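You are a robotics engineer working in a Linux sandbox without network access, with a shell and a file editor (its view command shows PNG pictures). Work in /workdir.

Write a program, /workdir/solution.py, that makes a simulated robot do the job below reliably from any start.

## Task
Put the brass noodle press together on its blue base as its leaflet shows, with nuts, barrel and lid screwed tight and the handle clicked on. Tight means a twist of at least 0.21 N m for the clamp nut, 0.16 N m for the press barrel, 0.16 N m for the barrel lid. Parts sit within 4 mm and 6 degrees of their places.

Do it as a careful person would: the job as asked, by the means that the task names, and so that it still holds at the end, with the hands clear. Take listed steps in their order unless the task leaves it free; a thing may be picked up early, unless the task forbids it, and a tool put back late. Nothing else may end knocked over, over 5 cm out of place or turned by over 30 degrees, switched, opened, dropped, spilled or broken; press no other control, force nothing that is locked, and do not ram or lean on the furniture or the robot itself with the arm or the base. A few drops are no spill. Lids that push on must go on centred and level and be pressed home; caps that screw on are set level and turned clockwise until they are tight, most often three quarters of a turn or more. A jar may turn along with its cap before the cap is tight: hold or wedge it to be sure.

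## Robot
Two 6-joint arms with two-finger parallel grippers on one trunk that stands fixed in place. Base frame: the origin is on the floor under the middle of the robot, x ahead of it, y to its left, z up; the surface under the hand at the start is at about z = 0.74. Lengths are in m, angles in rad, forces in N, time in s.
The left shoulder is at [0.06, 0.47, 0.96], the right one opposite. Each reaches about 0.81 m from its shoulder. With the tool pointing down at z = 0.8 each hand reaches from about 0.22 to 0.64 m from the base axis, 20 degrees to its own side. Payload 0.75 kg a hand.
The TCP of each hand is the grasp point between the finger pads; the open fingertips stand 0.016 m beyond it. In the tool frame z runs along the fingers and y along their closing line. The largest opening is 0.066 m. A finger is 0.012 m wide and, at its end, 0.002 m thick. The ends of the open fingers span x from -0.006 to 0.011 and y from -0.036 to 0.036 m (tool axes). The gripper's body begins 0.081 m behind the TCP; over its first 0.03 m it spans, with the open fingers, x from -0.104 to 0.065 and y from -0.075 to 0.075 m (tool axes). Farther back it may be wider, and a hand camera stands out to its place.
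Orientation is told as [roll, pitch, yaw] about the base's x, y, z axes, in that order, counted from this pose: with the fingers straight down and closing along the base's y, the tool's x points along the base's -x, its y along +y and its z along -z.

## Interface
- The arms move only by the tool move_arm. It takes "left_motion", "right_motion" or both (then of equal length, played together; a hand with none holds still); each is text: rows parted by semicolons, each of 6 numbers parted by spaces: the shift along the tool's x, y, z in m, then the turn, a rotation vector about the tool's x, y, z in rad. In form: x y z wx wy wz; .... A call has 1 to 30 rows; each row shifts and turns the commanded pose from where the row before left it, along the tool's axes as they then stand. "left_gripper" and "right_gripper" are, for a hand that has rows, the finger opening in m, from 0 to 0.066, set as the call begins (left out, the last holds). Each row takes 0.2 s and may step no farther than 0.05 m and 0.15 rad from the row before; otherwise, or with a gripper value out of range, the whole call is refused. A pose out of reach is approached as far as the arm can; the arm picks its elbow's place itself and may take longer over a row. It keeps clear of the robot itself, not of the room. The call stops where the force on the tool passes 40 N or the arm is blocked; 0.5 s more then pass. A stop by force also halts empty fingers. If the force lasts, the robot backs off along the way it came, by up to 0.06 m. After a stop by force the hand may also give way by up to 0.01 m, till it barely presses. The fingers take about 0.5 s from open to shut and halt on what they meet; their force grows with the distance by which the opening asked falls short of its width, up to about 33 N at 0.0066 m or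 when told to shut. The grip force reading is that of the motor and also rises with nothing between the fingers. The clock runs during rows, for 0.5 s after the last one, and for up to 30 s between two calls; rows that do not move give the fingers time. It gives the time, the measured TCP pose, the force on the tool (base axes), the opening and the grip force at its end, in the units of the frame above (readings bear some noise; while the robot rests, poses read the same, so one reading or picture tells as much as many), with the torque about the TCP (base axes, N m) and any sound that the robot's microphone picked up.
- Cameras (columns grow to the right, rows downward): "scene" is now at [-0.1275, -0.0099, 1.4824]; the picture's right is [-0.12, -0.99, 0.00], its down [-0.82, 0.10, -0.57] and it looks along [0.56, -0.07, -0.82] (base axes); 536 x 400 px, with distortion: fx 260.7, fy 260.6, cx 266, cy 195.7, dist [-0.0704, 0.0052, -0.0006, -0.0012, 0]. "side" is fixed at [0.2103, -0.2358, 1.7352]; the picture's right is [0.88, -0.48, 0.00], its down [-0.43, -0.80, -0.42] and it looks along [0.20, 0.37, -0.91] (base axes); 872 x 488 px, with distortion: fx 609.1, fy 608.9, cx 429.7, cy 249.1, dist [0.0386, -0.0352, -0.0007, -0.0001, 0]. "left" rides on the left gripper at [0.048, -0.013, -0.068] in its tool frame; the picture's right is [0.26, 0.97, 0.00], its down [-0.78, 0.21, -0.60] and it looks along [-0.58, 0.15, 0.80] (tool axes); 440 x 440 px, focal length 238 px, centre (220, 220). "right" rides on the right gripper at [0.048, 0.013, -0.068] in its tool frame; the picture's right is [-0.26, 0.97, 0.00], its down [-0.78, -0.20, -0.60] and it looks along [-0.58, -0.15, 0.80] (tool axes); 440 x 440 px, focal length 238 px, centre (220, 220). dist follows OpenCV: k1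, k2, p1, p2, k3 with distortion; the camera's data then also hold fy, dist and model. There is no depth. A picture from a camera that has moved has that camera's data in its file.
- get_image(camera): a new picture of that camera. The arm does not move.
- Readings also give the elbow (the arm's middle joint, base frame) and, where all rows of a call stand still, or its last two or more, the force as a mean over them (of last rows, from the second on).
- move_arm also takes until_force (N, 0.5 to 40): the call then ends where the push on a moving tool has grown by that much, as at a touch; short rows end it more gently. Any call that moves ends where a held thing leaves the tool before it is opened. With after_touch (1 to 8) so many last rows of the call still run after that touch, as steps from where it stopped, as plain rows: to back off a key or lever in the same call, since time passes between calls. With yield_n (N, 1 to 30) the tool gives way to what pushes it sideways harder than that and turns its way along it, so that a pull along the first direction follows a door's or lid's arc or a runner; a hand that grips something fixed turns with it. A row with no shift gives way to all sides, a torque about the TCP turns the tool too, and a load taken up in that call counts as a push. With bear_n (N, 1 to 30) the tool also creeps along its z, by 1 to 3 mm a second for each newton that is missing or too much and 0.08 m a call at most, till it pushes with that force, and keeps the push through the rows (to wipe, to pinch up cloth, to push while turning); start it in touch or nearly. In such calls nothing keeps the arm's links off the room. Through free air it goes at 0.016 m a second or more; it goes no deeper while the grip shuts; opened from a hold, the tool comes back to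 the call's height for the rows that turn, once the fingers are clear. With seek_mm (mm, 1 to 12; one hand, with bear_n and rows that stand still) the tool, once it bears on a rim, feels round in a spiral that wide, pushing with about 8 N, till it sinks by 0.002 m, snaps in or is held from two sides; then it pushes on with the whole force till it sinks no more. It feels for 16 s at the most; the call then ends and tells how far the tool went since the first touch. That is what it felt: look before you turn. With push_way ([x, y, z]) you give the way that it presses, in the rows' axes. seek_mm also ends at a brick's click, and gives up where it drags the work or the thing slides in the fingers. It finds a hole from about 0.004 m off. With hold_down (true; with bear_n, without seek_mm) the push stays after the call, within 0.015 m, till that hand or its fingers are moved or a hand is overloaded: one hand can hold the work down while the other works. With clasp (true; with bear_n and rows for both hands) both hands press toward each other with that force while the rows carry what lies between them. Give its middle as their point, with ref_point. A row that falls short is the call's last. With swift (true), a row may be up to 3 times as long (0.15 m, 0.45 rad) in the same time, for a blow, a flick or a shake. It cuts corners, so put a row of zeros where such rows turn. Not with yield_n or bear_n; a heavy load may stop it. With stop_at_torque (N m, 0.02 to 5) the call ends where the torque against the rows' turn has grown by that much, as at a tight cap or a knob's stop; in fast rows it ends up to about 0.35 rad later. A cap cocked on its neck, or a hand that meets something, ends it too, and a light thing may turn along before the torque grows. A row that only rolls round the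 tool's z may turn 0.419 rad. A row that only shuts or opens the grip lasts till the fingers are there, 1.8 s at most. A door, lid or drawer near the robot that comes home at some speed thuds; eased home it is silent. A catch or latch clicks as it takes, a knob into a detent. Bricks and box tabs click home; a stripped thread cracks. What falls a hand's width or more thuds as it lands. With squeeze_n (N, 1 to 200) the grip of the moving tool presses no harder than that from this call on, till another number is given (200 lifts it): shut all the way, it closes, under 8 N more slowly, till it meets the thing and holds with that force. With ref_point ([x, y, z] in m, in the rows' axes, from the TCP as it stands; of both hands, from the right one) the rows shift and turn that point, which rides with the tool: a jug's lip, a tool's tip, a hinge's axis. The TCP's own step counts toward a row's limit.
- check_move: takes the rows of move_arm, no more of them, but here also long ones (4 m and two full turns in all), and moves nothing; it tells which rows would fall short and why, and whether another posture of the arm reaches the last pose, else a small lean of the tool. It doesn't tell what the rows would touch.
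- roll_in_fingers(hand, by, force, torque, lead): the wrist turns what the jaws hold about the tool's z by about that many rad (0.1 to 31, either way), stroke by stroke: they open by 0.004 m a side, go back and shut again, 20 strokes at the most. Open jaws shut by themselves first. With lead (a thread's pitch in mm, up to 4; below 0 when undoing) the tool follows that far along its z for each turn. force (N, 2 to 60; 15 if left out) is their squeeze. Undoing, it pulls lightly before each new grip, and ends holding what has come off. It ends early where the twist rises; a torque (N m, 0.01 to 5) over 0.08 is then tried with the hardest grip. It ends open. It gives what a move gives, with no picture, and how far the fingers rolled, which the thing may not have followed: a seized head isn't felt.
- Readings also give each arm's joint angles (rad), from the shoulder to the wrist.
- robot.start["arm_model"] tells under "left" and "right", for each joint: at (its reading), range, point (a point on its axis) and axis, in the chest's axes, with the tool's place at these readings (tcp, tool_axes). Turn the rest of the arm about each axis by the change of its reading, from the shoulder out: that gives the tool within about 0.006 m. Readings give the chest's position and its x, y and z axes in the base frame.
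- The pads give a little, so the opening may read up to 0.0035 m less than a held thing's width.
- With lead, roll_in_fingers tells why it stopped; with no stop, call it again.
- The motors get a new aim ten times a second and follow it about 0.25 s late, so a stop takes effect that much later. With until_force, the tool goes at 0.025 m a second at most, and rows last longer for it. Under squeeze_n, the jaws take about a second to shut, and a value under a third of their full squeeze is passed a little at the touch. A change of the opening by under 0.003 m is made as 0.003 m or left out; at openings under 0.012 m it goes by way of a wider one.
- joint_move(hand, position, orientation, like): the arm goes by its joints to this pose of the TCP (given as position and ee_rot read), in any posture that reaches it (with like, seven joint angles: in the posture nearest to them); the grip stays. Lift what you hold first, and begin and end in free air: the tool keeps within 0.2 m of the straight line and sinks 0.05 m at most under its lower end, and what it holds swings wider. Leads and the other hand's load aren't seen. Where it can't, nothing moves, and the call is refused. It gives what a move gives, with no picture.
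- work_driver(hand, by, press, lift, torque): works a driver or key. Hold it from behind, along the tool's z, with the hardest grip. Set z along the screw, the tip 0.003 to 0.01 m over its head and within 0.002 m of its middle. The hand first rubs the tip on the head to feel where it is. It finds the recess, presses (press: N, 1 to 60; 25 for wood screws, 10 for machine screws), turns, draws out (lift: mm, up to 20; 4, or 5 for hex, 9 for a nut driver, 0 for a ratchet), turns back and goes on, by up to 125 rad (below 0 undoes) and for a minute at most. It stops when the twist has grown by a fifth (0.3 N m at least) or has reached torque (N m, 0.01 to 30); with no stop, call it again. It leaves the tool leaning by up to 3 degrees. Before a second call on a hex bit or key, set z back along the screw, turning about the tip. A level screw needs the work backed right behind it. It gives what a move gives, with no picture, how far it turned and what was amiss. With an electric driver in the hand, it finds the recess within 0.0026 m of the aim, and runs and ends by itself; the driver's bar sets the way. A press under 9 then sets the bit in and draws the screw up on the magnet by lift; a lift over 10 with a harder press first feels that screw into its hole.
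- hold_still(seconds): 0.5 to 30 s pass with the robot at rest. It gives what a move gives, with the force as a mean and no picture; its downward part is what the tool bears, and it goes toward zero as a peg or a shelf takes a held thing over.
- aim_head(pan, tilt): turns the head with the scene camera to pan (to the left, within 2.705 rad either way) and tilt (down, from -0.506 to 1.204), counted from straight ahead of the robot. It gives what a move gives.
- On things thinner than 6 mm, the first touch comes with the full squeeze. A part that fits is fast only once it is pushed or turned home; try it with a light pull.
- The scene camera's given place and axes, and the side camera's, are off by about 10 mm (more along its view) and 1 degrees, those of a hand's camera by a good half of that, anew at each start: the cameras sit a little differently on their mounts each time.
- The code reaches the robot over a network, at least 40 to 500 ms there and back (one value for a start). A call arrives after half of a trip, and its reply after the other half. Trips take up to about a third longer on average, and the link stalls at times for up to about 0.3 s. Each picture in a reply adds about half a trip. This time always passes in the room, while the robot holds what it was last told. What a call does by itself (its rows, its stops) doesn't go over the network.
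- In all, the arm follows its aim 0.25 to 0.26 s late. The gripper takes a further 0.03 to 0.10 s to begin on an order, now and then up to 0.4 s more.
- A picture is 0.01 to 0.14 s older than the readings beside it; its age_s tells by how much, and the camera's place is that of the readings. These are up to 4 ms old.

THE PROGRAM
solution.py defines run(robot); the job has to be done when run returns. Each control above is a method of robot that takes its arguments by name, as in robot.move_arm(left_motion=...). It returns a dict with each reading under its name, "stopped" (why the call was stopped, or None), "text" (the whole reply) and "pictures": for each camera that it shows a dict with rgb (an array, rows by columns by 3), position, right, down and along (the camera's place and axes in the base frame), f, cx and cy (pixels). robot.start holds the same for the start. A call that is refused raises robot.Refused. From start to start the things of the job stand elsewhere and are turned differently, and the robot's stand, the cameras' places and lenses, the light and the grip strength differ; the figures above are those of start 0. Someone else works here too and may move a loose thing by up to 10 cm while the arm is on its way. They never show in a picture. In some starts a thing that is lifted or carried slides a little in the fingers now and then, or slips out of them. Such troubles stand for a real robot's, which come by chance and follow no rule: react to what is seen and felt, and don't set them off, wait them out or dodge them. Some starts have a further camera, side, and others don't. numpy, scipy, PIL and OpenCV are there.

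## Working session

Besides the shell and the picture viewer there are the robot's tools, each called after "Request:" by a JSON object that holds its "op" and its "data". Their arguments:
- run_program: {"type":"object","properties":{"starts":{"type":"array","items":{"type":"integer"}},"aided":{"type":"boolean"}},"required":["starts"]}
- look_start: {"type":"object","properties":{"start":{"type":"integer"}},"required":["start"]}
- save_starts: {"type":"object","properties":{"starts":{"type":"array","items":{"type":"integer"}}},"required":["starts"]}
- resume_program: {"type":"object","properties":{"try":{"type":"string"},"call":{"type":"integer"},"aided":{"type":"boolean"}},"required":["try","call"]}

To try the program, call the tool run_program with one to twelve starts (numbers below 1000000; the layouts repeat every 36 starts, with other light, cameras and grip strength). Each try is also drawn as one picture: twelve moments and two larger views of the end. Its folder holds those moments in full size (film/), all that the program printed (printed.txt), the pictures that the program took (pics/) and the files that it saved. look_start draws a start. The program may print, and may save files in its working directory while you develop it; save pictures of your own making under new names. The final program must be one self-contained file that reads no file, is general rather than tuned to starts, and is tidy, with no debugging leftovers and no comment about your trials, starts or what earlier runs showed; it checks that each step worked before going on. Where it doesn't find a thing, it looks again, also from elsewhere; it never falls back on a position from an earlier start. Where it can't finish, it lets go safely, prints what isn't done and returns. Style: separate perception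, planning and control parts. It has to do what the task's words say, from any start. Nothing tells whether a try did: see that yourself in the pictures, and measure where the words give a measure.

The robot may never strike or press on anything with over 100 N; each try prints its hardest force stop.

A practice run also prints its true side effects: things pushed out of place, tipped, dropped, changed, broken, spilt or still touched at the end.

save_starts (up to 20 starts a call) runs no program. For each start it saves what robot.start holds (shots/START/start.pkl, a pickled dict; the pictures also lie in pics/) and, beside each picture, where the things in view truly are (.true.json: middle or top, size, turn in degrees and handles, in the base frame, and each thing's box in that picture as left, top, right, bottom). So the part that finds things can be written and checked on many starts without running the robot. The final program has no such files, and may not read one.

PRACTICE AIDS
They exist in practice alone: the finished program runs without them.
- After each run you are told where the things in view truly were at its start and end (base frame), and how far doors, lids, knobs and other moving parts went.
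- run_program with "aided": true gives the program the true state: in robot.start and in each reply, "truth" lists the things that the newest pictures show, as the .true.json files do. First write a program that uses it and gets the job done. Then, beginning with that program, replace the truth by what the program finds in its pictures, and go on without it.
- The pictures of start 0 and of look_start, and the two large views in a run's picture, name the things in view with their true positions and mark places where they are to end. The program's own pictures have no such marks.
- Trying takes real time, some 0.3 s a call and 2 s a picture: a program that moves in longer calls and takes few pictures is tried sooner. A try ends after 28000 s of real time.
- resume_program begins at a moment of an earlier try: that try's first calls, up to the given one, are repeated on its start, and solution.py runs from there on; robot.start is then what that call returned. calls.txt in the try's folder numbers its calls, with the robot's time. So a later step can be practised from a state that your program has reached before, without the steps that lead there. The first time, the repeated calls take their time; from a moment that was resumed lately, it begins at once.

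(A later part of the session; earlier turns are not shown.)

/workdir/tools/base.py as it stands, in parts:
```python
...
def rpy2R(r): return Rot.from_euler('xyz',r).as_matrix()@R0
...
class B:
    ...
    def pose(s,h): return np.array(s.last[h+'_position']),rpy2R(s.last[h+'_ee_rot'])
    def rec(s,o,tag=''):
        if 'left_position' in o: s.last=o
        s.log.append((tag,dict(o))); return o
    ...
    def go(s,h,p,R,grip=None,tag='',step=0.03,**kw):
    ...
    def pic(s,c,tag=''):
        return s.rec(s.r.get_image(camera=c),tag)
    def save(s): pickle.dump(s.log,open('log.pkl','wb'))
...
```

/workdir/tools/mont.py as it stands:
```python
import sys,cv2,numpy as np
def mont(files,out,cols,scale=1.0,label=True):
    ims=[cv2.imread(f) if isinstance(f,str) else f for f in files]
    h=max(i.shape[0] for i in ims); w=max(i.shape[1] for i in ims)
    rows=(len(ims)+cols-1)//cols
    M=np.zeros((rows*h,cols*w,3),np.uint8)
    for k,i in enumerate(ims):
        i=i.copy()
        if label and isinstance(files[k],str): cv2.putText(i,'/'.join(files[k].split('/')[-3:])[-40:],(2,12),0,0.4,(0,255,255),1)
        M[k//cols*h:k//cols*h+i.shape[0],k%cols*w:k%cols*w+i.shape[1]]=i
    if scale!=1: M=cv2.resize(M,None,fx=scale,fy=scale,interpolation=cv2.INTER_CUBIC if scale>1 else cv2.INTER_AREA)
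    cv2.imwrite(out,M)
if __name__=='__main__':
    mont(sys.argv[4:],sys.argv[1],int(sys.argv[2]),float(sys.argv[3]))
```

View /workdir/v/m.png

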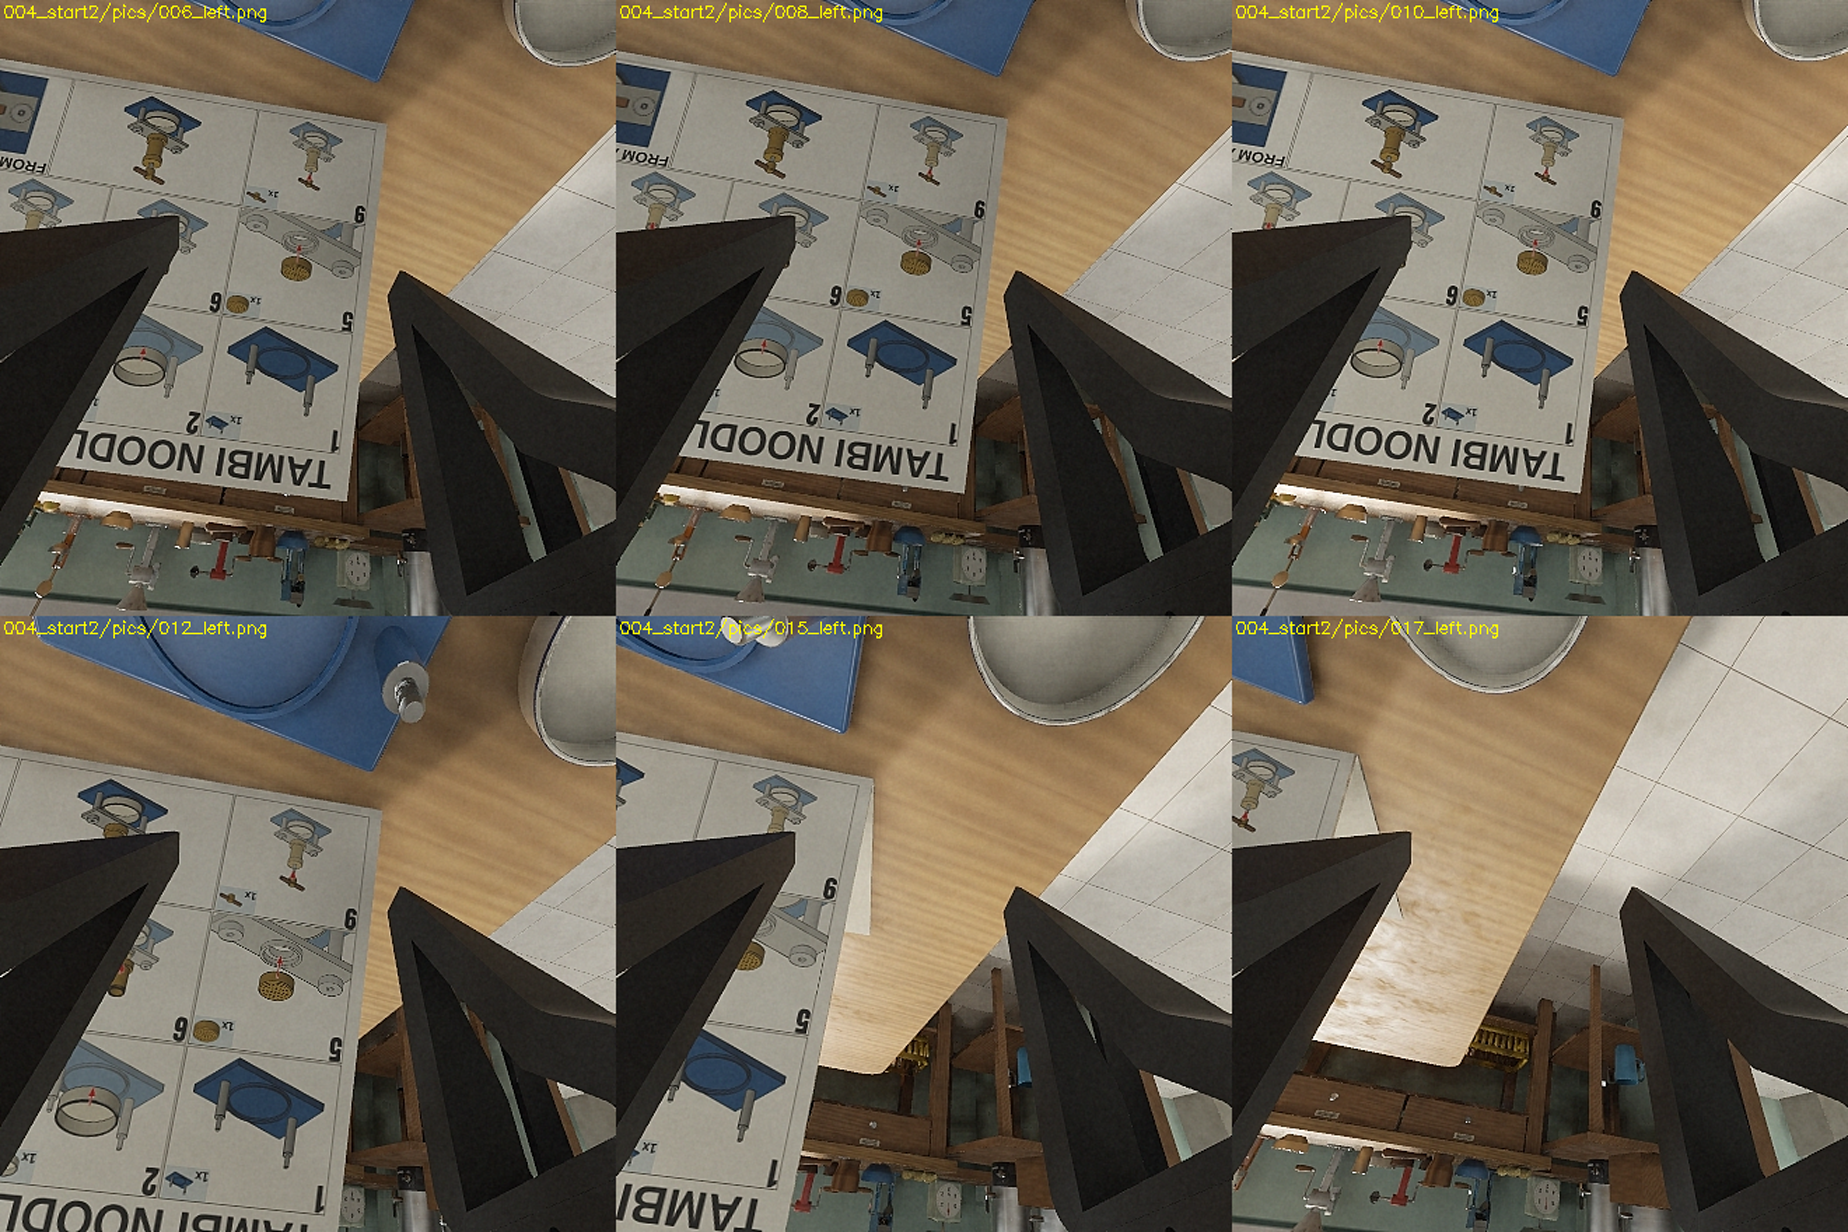

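View /workdir/runs/004_start2/film.png

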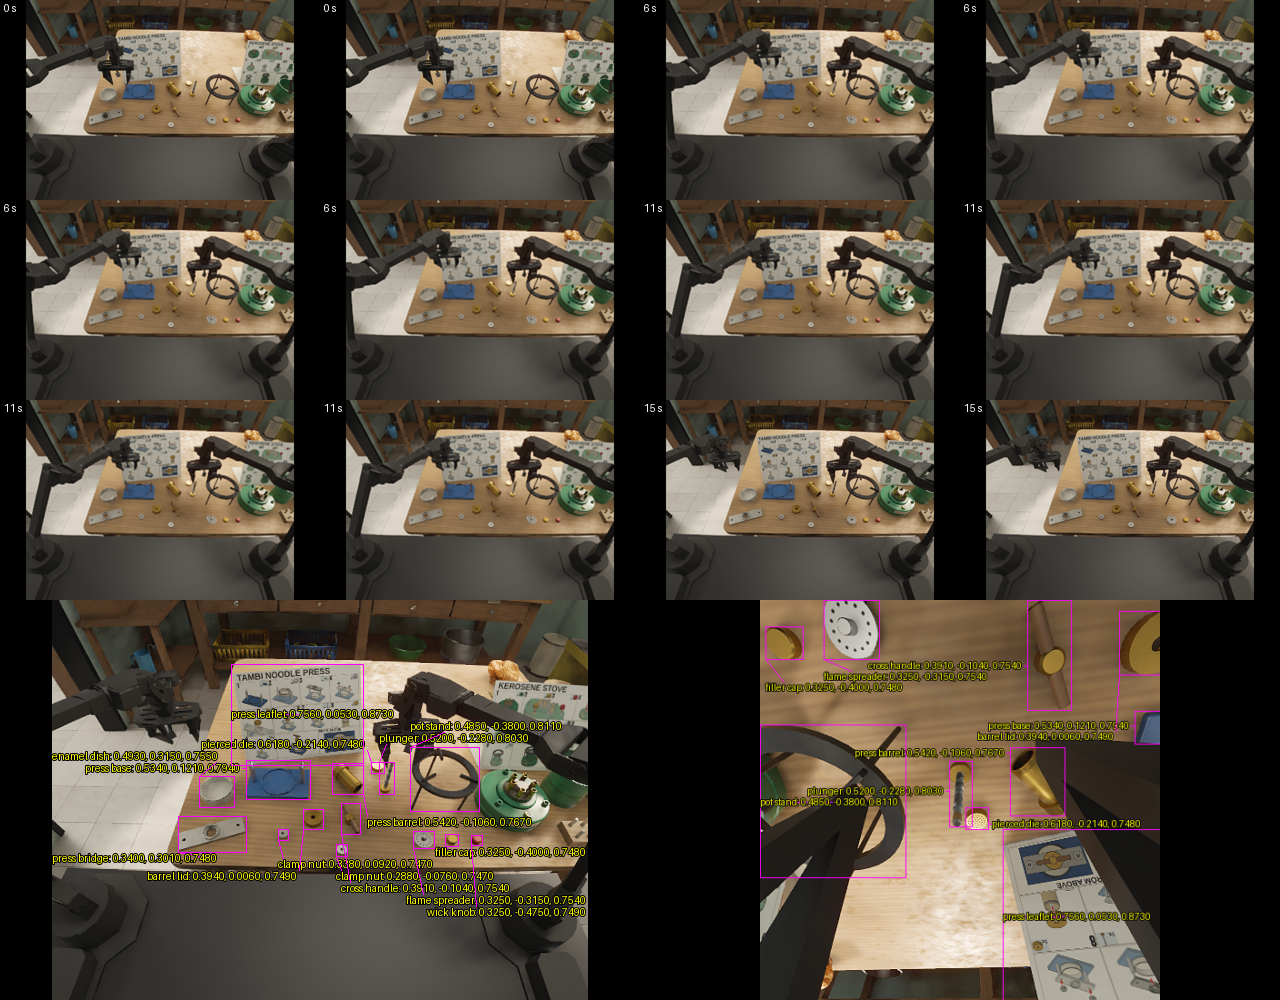

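```bash
cd /workdir; cat >> tools/base.py <<'E'
L1=np.hypot(.3,.06);A1=np.arctan2(.06,.3);L2=.3;L3=.2
SH={'left':np.array([.06,.47,.96]),'right':np.array([.06,-.47,.96])}
LO=np.array([-3.054,-1.815,0.035,-3.054,-1.8326,-3.054]);HI=np.array([3.054,1.2217,3.1067,3.054,2.199,3.054])
def rz(a): c,s=np.cos(a),np.sin(a); return np.array([[c,-s,0],[s,c,0],[0,0,1.]])
def ry(a): c,s=np.cos(a),np.sin(a); return np.array([[c,0,s],[0,1.,0],[-s,0,c]])
def rx(a): c,s=np.cos(a),np.sin(a); return np.array([[1.,0,0],[0,c,-s],[0,s,c]])
def fk(h,q):
    q=np.array(q); 
    if len(q)==7: q=np.delete(q,2)
    m=-1 if h=='left' else 1
    R=rz(m*q[0]); p=SH[h]+R@ry(q[1]+A1)@[0,0,L1]
    R=R@ry(q[1]+q[2]); p=p+R@[0,0,L2]
    R=R@rz(m*q[3])@ry(q[4])@rz(m*q[5])
    return p+R@[0,0,L3],R
def ik(h,p,R):
    m=-1 if h=='left' else 1
    w=p-L3*R[:,2]-SH[h]; d=np.linalg.norm(w)
    if d>L1+L2: return None
    hd=np.arctan2(w[1],w[0]); a=np.arctan2(np.hypot(w[0],w[1]),w[2])
    u=a-np.arccos((L1*L1+d*d-L2*L2)/(2*L1*d)); f=a+np.arccos((L2*L2+d*d-L1*L1)/(2*L2*d))
    M=(rz(hd)@ry(f)).T@R
    q4=np.arccos(np.clip(M[2,2],-1,1)); q3=np.arctan2(M[1,2],M[0,2]); q5=np.arctan2(M[2,1],-M[2,0])
    return np.array([m*hd,u-A1,f-u+A1,m*q3,q4,m*q5])
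E
python3 - <<'E'
import sys; sys.path.insert(0,'tools')
from base import *
L=pickle.load(open('runs/004_start2/log.pkl','rb'))
for t,o in L:
    if 'left_position' in o:
        for h in('left','right'):
            p,R=fk(h,o[h+'_joint angles']); P=np.array(o[h+'_position']);Q=rpy2R(o[h+'_ee_rot'])
            print(h,(p-P)*1000,Rot.from_matrix(R@Q.T).as_rotvec(),o[h+'_joint angles'],ik(h,P,Q), np.linalg.norm(P-L3*Q[:,2]-SH[h]))
E
python3 -c "
import pickle
s=pickle.load(open('/workdir/shots/2/start.pkl','rb'));print(s['right_ee_rot'])"
```

```text
left [ 0.2456 -0.5899 -0.7058] [0.0008 0.0013 0.0001] [0.744, 0.278, 0.0, 1.412, 0.0, 1.475, 0.74] [ 0.7435  0.2747  1.4145 -0.0003  1.4744  0.7394] 0.4971735809103662
right [ 0.2786  0.2151 -0.3423] [0.0005 0.0014 0.0008] [0.674, 0.264, 0.0, 1.443, -0.014, 1.45, 0.672] [ 0.6746  0.2621  1.4446 -0.0153  1.4495  0.6736] 0.4919022602889247
left [ 0.6348 -0.0028 -0.7188] [0.0011 0.0003 0.0005] [0.702, 0.499, 0.0, 1.084, -0.192, 1.34, 0.724] [ 0.7025  0.4961  1.0865 -0.1913  1.3395  0.7241] 0.5470544341286895
right [ 0.4182  0.1193 -0.9875] [-0.0013  0.0007  0.001 ] [0.674, 0.271, 0.0, 1.433, -0.017, 1.457, 0.672] [ 0.6741  0.2683  1.4337 -0.0164  1.4577  0.6731] 0.49382898216738486
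left [ 0.1499 -0.769  -0.3676] [-0.0004 -0.0005 -0.0016] [0.562, 0.927, 0.0, 0.316, -0.155, 1.653, 0.531] [ 0.5612  0.9211  0.3262 -0.1553  1.6494  0.5323] 0.6046846846400966
right [ 0.5924  0.3182 -0.5001] [-0.     -0.0009 -0.001 ] [0.674, 0.271, 0.0, 1.431, -0.017, 1.457, 0.674] [ 0.674   0.269   1.4323 -0.0164  1.4584  0.673 ] 0.4940689287119936
left [ 0.6893  0.238  -0.5266] [-0.0009  0.0003  0.0007] [0.56, 0.944, 0.0, 0.276, -0.154, 1.67, 0.529] [ 0.5613  0.9352  0.2917 -0.1549  1.6635  0.5302] 0.6052674237972018
right [ 0.4924  0.2182 -0.6001] [-0.      0.0011 -0.001 ] [0.674, 0.271, 0.0, 1.431, -0.017, 1.457, 0.674] [ 0.6746  0.2683  1.4329 -0.0177  1.4569  0.6737] 0.49396500379562375
left [-0.1163 -0.6343 -0.9486] [-0.0005  0.0012 -0.0007] [0.562, 0.948, 0.0, 0.269, -0.154, 1.674, 0.529] [ 0.5614  0.9468  0.2683 -0.1551  1.6751  0.5285] 0.6055604864090367
right [ 0.1252  0.4577 -0.7001] [-0.      0.0011  0.    ] [0.675, 0.271, 0.0, 1.431, -0.017, 1.457, 0.674] [ 0.6747  0.2688  1.4319 -0.0177  1.4574  0.6738] 0.49413617618594635
left [ 0.5441  0.026  -0.3269] [ 0.0015  0.     -0.0005] [0.581, 0.754, 0.0, 0.913, -0.166, 1.251, 0.614] [ 0.5812  0.751   0.9175 -0.165   1.2489  0.615 ] 0.5670918977371698
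right [ 0.3982  0.6563 -0.2117] [ 0.0012 -0.0005  0.    ] [0.675, 0.271, 0.0, 1.429, -0.017, 1.457, 0.674] [ 0.6747  0.2692  1.4309 -0.0177  1.458   0.6738] 0.494307349992418
left [ 0.2906 -0.1275 -1.2266] [-0.0007  0.0017  0.0003] [0.428, 0.517, 0.0, 1.326, -0.134, 1.049, 0.483] [ 0.4285  0.5139  1.3273 -0.1355  1.0496  0.4835] 0.5117962851182349
right [-0.1135  0.2058 -0.1052] [-0.0001  0.0011  0.    ] [0.675, 0.271, 0.0, 1.429, -0.017, 1.459, 0.674] [ 0.6748  0.2702  1.4298 -0.0177  1.4581  0.6739] 0.494507403722649
left [ 0.4644 -0.3366 -0.1664] [ 0.0004  0.0009 -0.002 ] [0.237, 0.342, 0.0, 1.602, -0.075, 0.923, 0.276] [ 0.2367  0.3397  1.6051 -0.0754  0.9213  0.278 ] 0.4619526567633023
right [-0.0005  0.2763 -0.3434] [-0.0001  0.0011  0.    ] [0.675, 0.272, 0.0, 1.428, -0.017, 1.459, 0.674] [ 0.6748  0.2706  1.4288 -0.0177  1.4586  0.6739] 0.49467857036400226
left [ 0.3524 -0.0029  0.0766] [ 0.0006  0.0002 -0.0006] [0.349, 0.084, 0.0, 1.714, -0.103, 1.07, 0.386] [ 0.3491  0.0828  1.7159 -0.1027  1.069   0.3869] 0.4395414297531478
right [-0.0005  0.1763 -0.3434] [-0.0001  0.0011  0.    ] [0.675, 0.272, 0.0, 1.428, -0.017, 1.459, 0.674] [ 0.675   0.2709  1.4285 -0.0176  1.4587  0.6741] 0.49473358297251924
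[0.014, 0.023, -0.002]
```

```bash
cd /workdir; cat tools/base.py > solution.py; cat >> solution.py <<'E'
def run(robot):
    b=B(robot); h='left'
    def show(t,o):
        print(t,o['time_s'],np.array(o[h+'_position']),o[h+'_ee_rot'],o[h+'_contact_force'],o[h+'_joint angles'],o['stopped'])
    show('s',robot.start)
    for i in range(3): show('zero',b.rec(robot.move_arm(left_motion='0 0 0 0 0 0')))
    for d in (1,-1):
        for i in range(6): show('x%d'%d,b.rec(robot.move_arm(left_motion='%f 0 0 0 0 0'%(d*.001))))
    for d in (1,-1):
        for i in range(6): show('z%d'%d,b.rec(robot.move_arm(left_motion='0 0 %f 0 0 0'%(d*.001))))
    for d in (1,-1):
        for i in range(5): show('y%d'%d,b.rec(robot.move_arm(left_motion='0 %f 0 0 0 0'%(d*.002))))
    show('hold',b.rec(robot.hold_still(seconds=3)))
    show('hold',b.rec(robot.hold_still(seconds=10)))
    print(robot.check_move(left_motion='-0.4 0 0 0 0 0')['text'])
    print(robot.check_move(left_motion='0 0 0 0 0 0')['text'])
    for p,r in [((.54,.10,1.0),(0,-.9,-.3)),((.56,.02,1.0),(0,-1.,-.5)),((.58,-.02,0.92),(0,-1.1,-.6)),((.6,.05,0.95),(0,-1.1,-.3))]:
        print(ik(h,np.array(p),rpy2R(r)))
        b.go(h,p,rpy2R(r)); b.pic(h)
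    b.go(h,(.3,.3,1.0),rpy2R((0,0,0)))
    h='right'
    for p,r in [((.45,-.2,1.05),(0,-.3,0.3)),((.6,-.1,1.0),(0,-.7,.4)),((.62,-.04,0.97),(0,-.9,.4)),((.62,-.04,0.9),(0,-.9,.4))]:
        print(ik(h,np.array(p),rpy2R(r)))
        b.go(h,p,rpy2R(r)); b.pic(h)
    b.save()
E
```

```text
(no output)
```

Request:
{"op": "run_program", "data": {"starts": [2], "aided": true}}

```text
start 2: the program ran to its end; ended at 64 s after 58 calls; force stops 0; side effects: none; picture: runs/005_start2/film.png
truly, at the start (base frame, m): press base middle [0.534, 0.121, 0.794], turned -91.0 degrees; enamel dish middle [0.493, 0.315, 0.755], turned 120.0 degrees; press bridge middle [0.34, 0.301, 0.748], turned -70.0 degrees; pierced die middle [0.618, -0.214, 0.748], turned -164.0 degrees; plunger middle [0.52, -0.228, 0.803], turned -81.0 degrees; clamp nut middle [0.338, 0.092, 0.747], turned -75.0 degrees; clamp nut middle [0.288, -0.076, 0.747], turned 86.0 degrees; press barrel middle [0.542, -0.106, 0.767], turned -141.0 degrees; barrel lid middle [0.394, 0.006, 0.749], turned -33.0 degrees; cross handle middle [0.391, -0.104, 0.754], turned 21.0 degrees; stove tank middle [0.46, -0.625, 0.798], turned -90.0 degrees; wick knob middle [0.325, -0.475, 0.749], turned 90.0 degrees; pot stand middle [0.485, -0.38, 0.811], turned -90.0 degrees; filler cap middle [0.325, -0.4, 0.748], turned 90.0 degrees; press leaflet middle [0.756, 0.053, 0.873], turned -80.0 degrees; flame spreader middle [0.325, -0.315, 0.754], turned -90.0 degrees
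truly, at the end (base frame, m): press base middle [0.534, 0.121, 0.794], turned -91.0 degrees; enamel dish middle [0.493, 0.315, 0.755], turned 120.0 degrees; press bridge middle [0.34, 0.301, 0.748], turned -70.0 degrees; pierced die middle [0.618, -0.214, 0.748], turned -164.0 degrees; plunger middle [0.52, -0.228, 0.803], turned -81.0 degrees; clamp nut middle [0.338, 0.092, 0.747], turned -75.0 degrees; clamp nut middle [0.288, -0.076, 0.747], turned 86.0 degrees; press barrel middle [0.542, -0.106, 0.767], turned -141.0 degrees; barrel lid middle [0.394, 0.006, 0.749], turned -33.0 degrees; cross handle middle [0.391, -0.104, 0.754], turned 21.0 degrees; press leaflet middle [0.756, 0.053, 0.873], turned -80.0 degrees; pot stand middle [0.485, -0.38, 0.811], turned -90.0 degrees; flame spreader middle [0.325, -0.315, 0.754], turned -90.0 degrees
0.731, 0.267, 0.0, 1.442, 0.0, 1.463, 0.728] None
y-1 27.8 [0.3781 0.1845 0.9931] [0.021, 0.023, -0.003] [-0.9, 1.0, -2.3] [0.731, 0.265, 0.0, 1.442, 0.0, 1.464, 0.728] None
y-1 28.6 [0.3785 0.1836 0.9952] [0.017, 0.019, -0.004] [-3.7, 4.9, -2.1] [0.731, 0.265, 0.0, 1.435, 0.0, 1.468, 0.728] None
y-1 29.4 [0.379  0.1826 0.9969] [0.016, 0.017, -0.001] [-5.7, 4.8, -1.9] [0.733, 0.267, 0.0, 1.429, 0.0, 1.471, 0.731] None
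y-1 30.2 [0.3787 0.1803 0.9991] [0.014, 0.014, -0.002] [-6.2, 7.7, -2.7] [0.738, 0.269, 0.0, 1.419, 0.0, 1.475, 0.735] None
hold 33.8 [0.3789 0.1799 0.9994] [0.012, 0.014, -0.004] [-4.9, 5.8, -1.2] [0.738, 0.269, 0.0, 1.417, 0.0, 1.475, 0.735] None
hold 44.4 [0.3791 0.1785 0.9997] [0.012, 0.012, -0.003] [-3.5, 3.7, 0.1] [0.74, 0.271, 0.0, 1.414, 0.0, 1.477, 0.735] None
left hand would fall short: row 1 (row 1: the arm is stretched; short by 0.25 m and 0.0 rad; no clear posture reaches the last pose from here)
every row is in reach
[ 0.7753  0.4125  1.4507 -0.7376  0.5621  0.965 ]
 left t 47.1 cmd [0.54 0.1  1.  ] err [-0.0015 -0.0014  0.0039] rerr [-0.09  0.09  0.15] F [-0.5, 0.7, 2.7] w 0.0661 None []
[ 0.809   0.5953  1.1996 -0.6332  0.4472  0.7554]
 left t 48.5 cmd [0.56 0.02 1.  ] err [ 0.0007  0.0049 -0.0005] rerr [0.24 0.45 0.92] F [-8.2, 7.1, -0.8] w 0.0661 None []
[ 0.807   0.8191  1.1282 -1.0664  0.2108  1.1518]
 left t 50.1 cmd [ 0.58 -0.02  0.92] err [ 0.0001  0.0035 -0.0014] rerr [0.51 0.42 0.41] F [-4.6, 7.3, 5.3] w 0.0661 None []
[ 0.7822  0.7104  1.2272 -1.2436  0.4516  1.4431]
 left t 51.7 cmd [0.6  0.05 0.95] err [-0.0002 -0.0027 -0.0137] rerr [ 0.62  1.01 -0.01] F [7.6, -8.9, -4.5] w 0.0661 None []
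 left t 55.3 cmd [0.3 0.3 1. ] err [ 0.002  -0.0022 -0.0001] rerr [-0.23 -0.11 -0.  ] F [4.6, -4.9, 1.8] w 0.0661 None []
[ 0.6481  0.1998  1.3745 -0.1052  1.2858  0.3633]
 right t 59.3 cmd [ 0.45 -0.2   1.05] err [-0.003  -0.0019 -0.0078] rerr [-1.72  0.36  0.05] F [-9.0, -5.4, -4.7] w 0.0661 None []
[ 0.6493  0.649   0.9543 -0.2104  0.8647  0.33  ]
 right t 61.6 cmd [ 0.6 -0.1  1. ] err [-0.0039 -0.0003 -0.0122] rerr [-1.98  0.89  0.06] F [-11.2, -7.6, -1.2] w 0.0661 None []
[ 0.7259  0.8026  0.8716 -0.4336  0.6397  0.5628]
 right t 62.9 cmd [ 0.62 -0.04  0.97] err [-0.002  -0.0043 -0.0145] rerr [-2.41  0.87  0.03] F [-12.2, -11.5, 0.4] w 0.0661 None []
[ 0.7259  0.8684  0.9851 -0.5716  0.4821  0.7251]
 right t 64.3 cmd [ 0.62 -0.04  0.9 ] err [ 0.0003 -0.0014 -0.0047] rerr [-1.53  0.08  0.08] F [2.5, 2.0, 3.4] w 0.0661 None []
```

```bash
cd /workdir; R=$(ls -d runs/*|tail -1); cat $R/printed.txt; python3 tools/mont.py v/m.png 3 1.4 $(ls $R/pics/*.png | grep -v 000_| tail -7)
```

```text
s 0.0 [0.3785 0.1771 0.9973] [0.015, 0.016, -0.004] [0.6, 0.3, 0.3] [0.744, 0.278, 0.0, 1.412, 0.0, 1.475, 0.74] None
zero 0.8 [0.3786 0.1771 0.9972] [0.015, 0.016, -0.004] [2.4, -2.2, 0.9] [0.744, 0.278, 0.0, 1.412, 0.0, 1.475, 0.74] None
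zero 1.6 [0.3786 0.1771 0.9972] [0.015, 0.016, -0.004] [1.7, -2.5, 1.1] [0.744, 0.278, 0.0, 1.412, 0.0, 1.475, 0.74] None
zero 2.5 [0.3785 0.1771 0.9972] [0.015, 0.016, -0.004] [2.3, -2.2, 1.2] [0.744, 0.278, 0.0, 1.412, 0.0, 1.475, 0.74] None
x1 3.3 [0.3786 0.177  0.997 ] [0.014, 0.016, -0.004] [5.3, -3.8, 1.8] [0.744, 0.278, 0.0, 1.414, 0.0, 1.473, 0.74] None
x1 4.1 [0.3783 0.1773 0.9961] [0.015, 0.017, -0.004] [5.4, -4.3, 2.8] [0.744, 0.278, 0.0, 1.417, 0.0, 1.471, 0.74] None
x1 5.1 [0.3782 0.1773 0.996 ] [0.015, 0.017, -0.004] [6.1, -3.9, 2.4] [0.744, 0.276, 0.0, 1.417, 0.0, 1.471, 0.74] None
x1 5.9 [0.3775 0.1777 0.995 ] [0.018, 0.019, -0.004] [6.9, -4.7, 1.8] [0.744, 0.276, 0.0, 1.421, 0.0, 1.471, 0.74] None
x1 6.7 [0.3761 0.178  0.9931] [0.019, 0.021, -0.003] [8.6, -7.4, 1.6] [0.745, 0.276, 0.0, 1.428, 0.0, 1.468, 0.742] None
x1 7.5 [0.3759 0.1781 0.993 ] [0.021, 0.021, -0.003] [8.4, -6.3, 1.4] [0.745, 0.276, 0.0, 1.428, 0.0, 1.468, 0.742] None
x-1 8.3 [0.3758 0.1781 0.993 ] [0.021, 0.021, -0.003] [8.8, -6.2, 1.8] [0.745, 0.276, 0.0, 1.429, 0.0, 1.468, 0.742] None
x-1 9.1 [0.3757 0.1781 0.9931] [0.021, 0.021, -0.003] [3.5, -2.1, -1.3] [0.745, 0.276, 0.0, 1.429, 0.0, 1.468, 0.742] None
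x-1 10.0 [0.3756 0.1782 0.9932] [0.021, 0.021, -0.003] [1.3, -1.5, -1.5] [0.745, 0.276, 0.0, 1.429, 0.0, 1.468, 0.742] None
x-1 10.8 [0.3758 0.1782 0.9932] [0.021, 0.023, -0.004] [-2.5, 1.4, -3.4] [0.745, 0.274, 0.0, 1.429, 0.0, 1.47, 0.742] None
x-1 11.6 [0.3758 0.1782 0.9936] [0.021, 0.023, -0.004] [-1.9, 2.4, -2.8] [0.745, 0.274, 0.0, 1.428, 0.0, 1.471, 0.742] None
x-1 12.4 [0.3763 0.1777 0.9956] [0.019, 0.02, -0.004] [-4.7, 4.1, -3.7] [0.745, 0.274, 0.0, 1.421, 0.0, 1.475, 0.742] None
z1 13.2 [0.3765 0.1776 0.9958] [0.017, 0.019, -0.003] [-2.7, 2.5, -1.9] [0.745, 0.274, 0.0, 1.421, 0.0, 1.473, 0.742] None
z1 14.0 [0.3772 0.1771 0.9959] [0.016, 0.017, -0.003] [-1.2, 2.6, -0.9] [0.745, 0.274, 0.0, 1.419, 0.0, 1.471, 0.742] None
z1 14.8 [0.3779 0.1762 0.9958] [0.012, 0.012, -0.003] [-0.2, -0.8, 0.9] [0.745, 0.274, 0.0, 1.419, 0.0, 1.464, 0.742] None
z1 15.6 [0.3783 0.1759 0.9958] [0.01, 0.01, -0.003] [-1.0, 0.5, 1.0] [0.745, 0.274, 0.0, 1.421, 0.0, 1.463, 0.742] None
z1 16.4 [0.3786 0.1759 0.9955] [0.009, 0.011, -0.004] [2.2, -2.7, 2.0] [0.745, 0.276, 0.0, 1.421, 0.0, 1.461, 0.742] None
z1 17.2 [0.379  0.1757 0.9947] [0.009, 0.009, -0.004] [1.4, -2.1, 2.3] [0.745, 0.276, 0.0, 1.422, 0.0, 1.456, 0.742] None
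z-1 18.1 [0.3787 0.176  0.9946] [0.009, 0.011, -0.004] [-0.8, -0.5, 0.9] [0.745, 0.276, 0.0, 1.422, 0.0, 1.457, 0.742] None
z-1 18.9 [0.3787 0.176  0.9945] [0.01, 0.011, -0.004] [-1.0, 0.5, 0.3] [0.745, 0.276, 0.0, 1.422, 0.0, 1.457, 0.742] None
z-1 19.7 [0.3777 0.1765 0.9946] [0.014, 0.014, -0.003] [-1.2, 0.4, -1.8] [0.745, 0.276, 0.0, 1.424, 0.0, 1.463, 0.742] None
z-1 20.5 [0.3776 0.1767 0.9947] [0.014, 0.014, -0.003] [-1.8, 2.0, -0.5] [0.745, 0.276, 0.0, 1.422, 0.0, 1.464, 0.742] None
z-1 21.3 [0.3772 0.1772 0.9948] [0.016, 0.018, -0.004] [-3.5, 2.2, -2.0] [0.745, 0.276, 0.0, 1.422, 0.0, 1.468, 0.742] None
z-1 22.1 [0.3767 0.1777 0.995 ] [0.018, 0.019, -0.004] [-5.0, 3.9, -3.3] [0.745, 0.276, 0.0, 1.422, 0.0, 1.471, 0.742] None
y1 22.9 [0.3768 0.1776 0.9952] [0.018, 0.019, -0.004] [0.2, -1.1, -1.4] [0.745, 0.276, 0.0, 1.422, 0.0, 1.471, 0.742] None
y1 23.7 [0.3777 0.1782 0.9951] [0.018, 0.019, -0.004] [4.9, -4.5, 1.5] [0.744, 0.276, 0.0, 1.422, 0.0, 1.471, 0.738] None
y1 24.5 [0.378  0.1797 0.9936] [0.019, 0.021, -0.004] [6.6, -6.9, 1.7] [0.74, 0.274, 0.0, 1.426, 0.0, 1.47, 0.735] None
y1 25.4 [0.3785 0.1823 0.9928] [0.019, 0.023, -0.003] [7.6, -8.6, 1.2] [0.735, 0.272, 0.0, 1.435, 0.0, 1.466, 0.731] None
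y1 26.2 [0.3781 0.184  0.9929] [0.019, 0.023, -0.003] [7.7, -7.7, 0.8] [0.733, 0.267, 0.0, 1.442, 0.0, 1.463, 0.728] None
y-1 27.0 [0.3783 0.1843 0.993 ] [0.019, 0.023, -0.003] [2.7, -2.9, -1.1] [0.731, 0.267, 0.0, 1.442, 0.0, 1.463, 0.728] None
y-1 27.8 [0.3781 0.1845 0.9931] [0.021, 0.023, -0.003] [-0.9, 1.0, -2.3] [0.731, 0.265, 0.0, 1.442, 0.0, 1.464, 0.728] None
y-1 28.6 [0.3785 0.1836 0.9952] [0.017, 0.019, -0.004] [-3.7, 4.9, -2.1] [0.731, 0.265, 0.0, 1.435, 0.0, 1.468, 0.728] None
y-1 29.4 [0.379  0.1826 0.9969] [0.016, 0.017, -0.001] [-5.7, 4.8, -1.9] [0.733, 0.267, 0.0, 1.429, 0.0, 1.471, 0.731] None
y-1 30.2 [0.3787 0.1803 0.9991] [0.014, 0.014, -0.002] [-6.2, 7.7, -2.7] [0.738, 0.269, 0.0, 1.419, 0.0, 1.475, 0.735] None
hold 33.8 [0.3789 0.1799 0.9994] [0.012, 0.014, -0.004] [-4.9, 5.8, -1.2] [0.738, 0.269, 0.0, 1.417, 0.0, 1.475, 0.735] None
hold 44.4 [0.3791 0.1785 0.9997] [0.012, 0.012, -0.003] [-3.5, 3.7, 0.1] [0.74, 0.271, 0.0, 1.414, 0.0, 1.477, 0.735] None
left hand would fall short: row 1 (row 1: the arm is stretched; short by 0.25 m and 0.0 rad; no clear posture reaches the last pose from here)
every row is in reach
[ 0.7753  0.4125  1.4507 -0.7376  0.5621  0.965 ]
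 left t 47.1 cmd [0.54 0.1  1.  ] err [-0.0015 -0.0014  0.0039] rerr [-0.09  0.09  0.15] F [-0.5, 0.7, 2.7] w 0.0661 None []
[ 0.809   0.5953  1.1996 -0.6332  0.4472  0.7554]
 left t 48.5 cmd [0.56 0.02 1.  ] err [ 0.0007  0.0049 -0.0005] rerr [0.24 0.45 0.92] F [-8.2, 7.1, -0.8] w 0.0661 None []
[ 0.807   0.8191  1.1282 -1.0664  0.2108  1.1518]
 left t 50.1 cmd [ 0.58 -0.02  0.92] err [ 0.0001  0.0035 -0.0014] rerr [0.51 0.42 0.41] F [-4.6, 7.3, 5.3] w 0.0661 None []
[ 0.7822  0.7104  1.2272 -1.2436  0.4516  1.4431]
 left t 51.7 cmd [0.6  0.05 0.95] err [-0.0002 -0.0027 -0.0137] rerr [ 0.62  1.01 -0.01] F [7.6, -8.9, -4.5] w 0.0661 None []
 left t 55.3 cmd [0.3 0.3 1. ] err [ 0.002  -0.0022 -0.0001] rerr [-0.23 -0.11 -0.  ] F [4.6, -4.9, 1.8] w 0.0661 None []
[ 0.6481  0.1998  1.3745 -0.1052  1.2858  0.3633]
 right t 59.3 cmd [ 0.45 -0.2   1.05] err [-0.003  -0.0019 -0.0078] rerr [-1.72  0.36  0.05] F [-9.0, -5.4, -4.7] w 0.0661 None []
[ 0.6493  0.649   0.9543 -0.2104  0.8647  0.33  ]
 right t 61.6 cmd [ 0.6 -0.1  1. ] err [-0.0039 -0.0003 -0.0122] rerr [-1.98  0.89  0.06] F [-11.2, -7.6, -1.2] w 0.0661 None []
[ 0.7259  0.8026  0.8716 -0.4336  0.6397  0.5628]
 right t 62.9 cmd [ 0.62 -0.04  0.97] err [-0.002  -0.0043 -0.0145] rerr [-2.41  0.87  0.03] F [-12.2, -11.5, 0.4] w 0.0661 None []
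[ 0.7259  0.8684  0.9851 -0.5716  0.4821  0.7251]
 right t 64.3 cmd [ 0.62 -0.04  0.9 ] err [ 0.0003 -0.0014 -0.0047] rerr [-1.53  0.08  0.08] F [2.5, 2.0, 3.4] w 0.0661 None []
```

View /workdir/v/m.png

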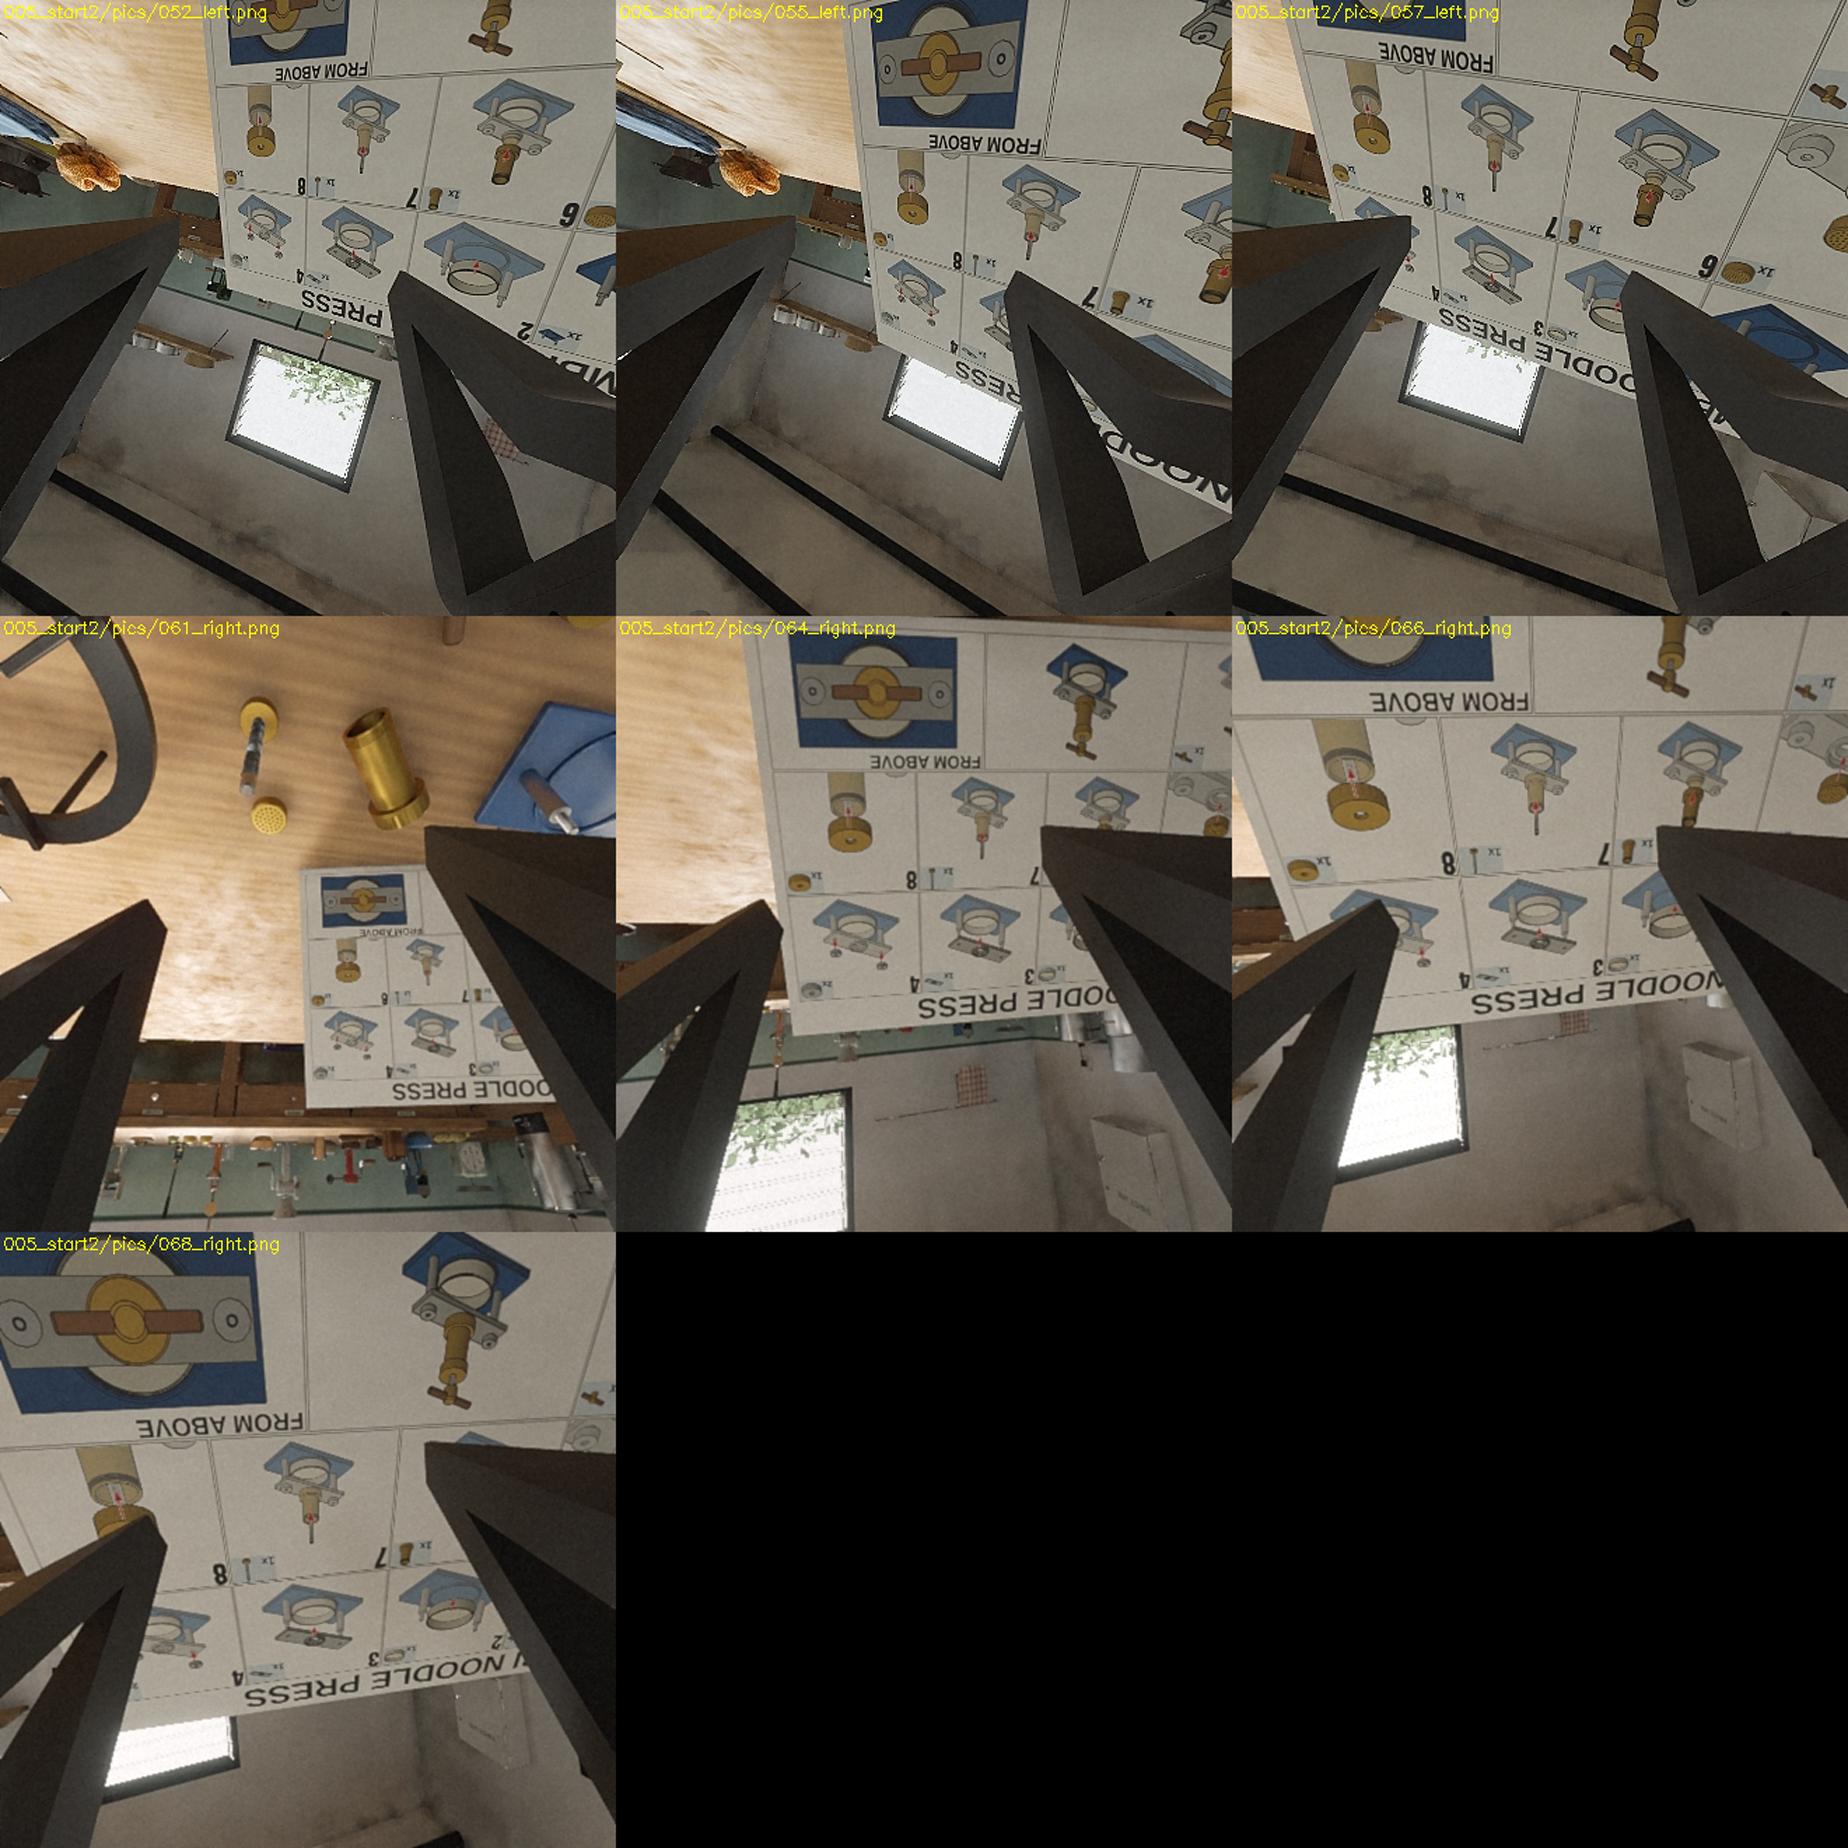

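```bash
cd /workdir; cat tools/base.py > solution.py; cat >> solution.py <<'E'
def run(robot):
    b=B(robot)
    T={}
    for t in robot.start['truth']: T[t['name']]=t
    def jm(h,p,r):
        o=b.rec(robot.joint_move(hand=h,position=list(p),orientation=list(r)))
        b.cmd[h]=(np.array(p,float),rpy2R(r)); q,Q=b.pose(h)
        print('jm',o['time_s'],q-p,o[h+'_ee_rot'],o['stopped'])
    jm('left',(.33,.2,1.0),(0,0,0)); jm('right',(.35,-.2,1.0),(0,0,0))
    def view(h,name,dz,pitch=0,yaw=None,back=0,off=(0,0,0),grip=None):
        c=np.array(T[name]['centre'])+off
        if yaw is None: yaw=np.arctan2(*(c-SH[h])[1::-1])
        R=rpy2R((0,pitch,yaw)); al=R@np.array([-.58,.15*(1 if h=='left' else -1),.8])
        p=c-al*dz
        q=ik(h,p,R)
        if q is None: print('no ik',name); return
        p0,Ra=b.cmd[h]
        if np.linalg.norm((p-p0)[:2])>.09:
            b.go(h,(p0[0],p0[1],max(p0[2],.9)),Ra); b.go(h,(p[0],p[1],max(p[2],.9)),R)
        b.go(h,p,R,tag=name,grip=grip); b.pic(h,name)
    h='left'
    view(h,'press bridge',.07); view(h,'press bridge',.05,-.4)
    view(h,'enamel dish',.07); view(h,'enamel dish',.07,-.5)
    view(h,'clamp nut',.045,-.1,off=(.05,.168,0)); 
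    view(h,'press base',.12,-.2);view(h,'press base',.06,-.3,off=(0,.075,.04));view(h,'press base',.06,-.7,off=(0,.075,.04))
    view(h,'barrel lid',.045,-.1); view(h,'barrel lid',.055,-.6)
    b.go(h,(.35,.1,.95),rpy2R((0,0,0)));b.go(h,(.3,.35,1.0),rpy2R((0,0,0)))
    h='right'
    view(h,'cross handle',.05); view(h,'cross handle',.06,-.6)
    view(h,'press barrel',.07,-.2); view(h,'press barrel',.07,-.6)
    view(h,'plunger',.045,-.2,off=(0,0,.06),yaw=1.0);view(h,'plunger',.035,-.7,off=(0,0,.055),yaw=1.0)
    view(h,'pierced die',.05,-.3,yaw=1.7)
    b.save()
E
```

```text
(no output)
```

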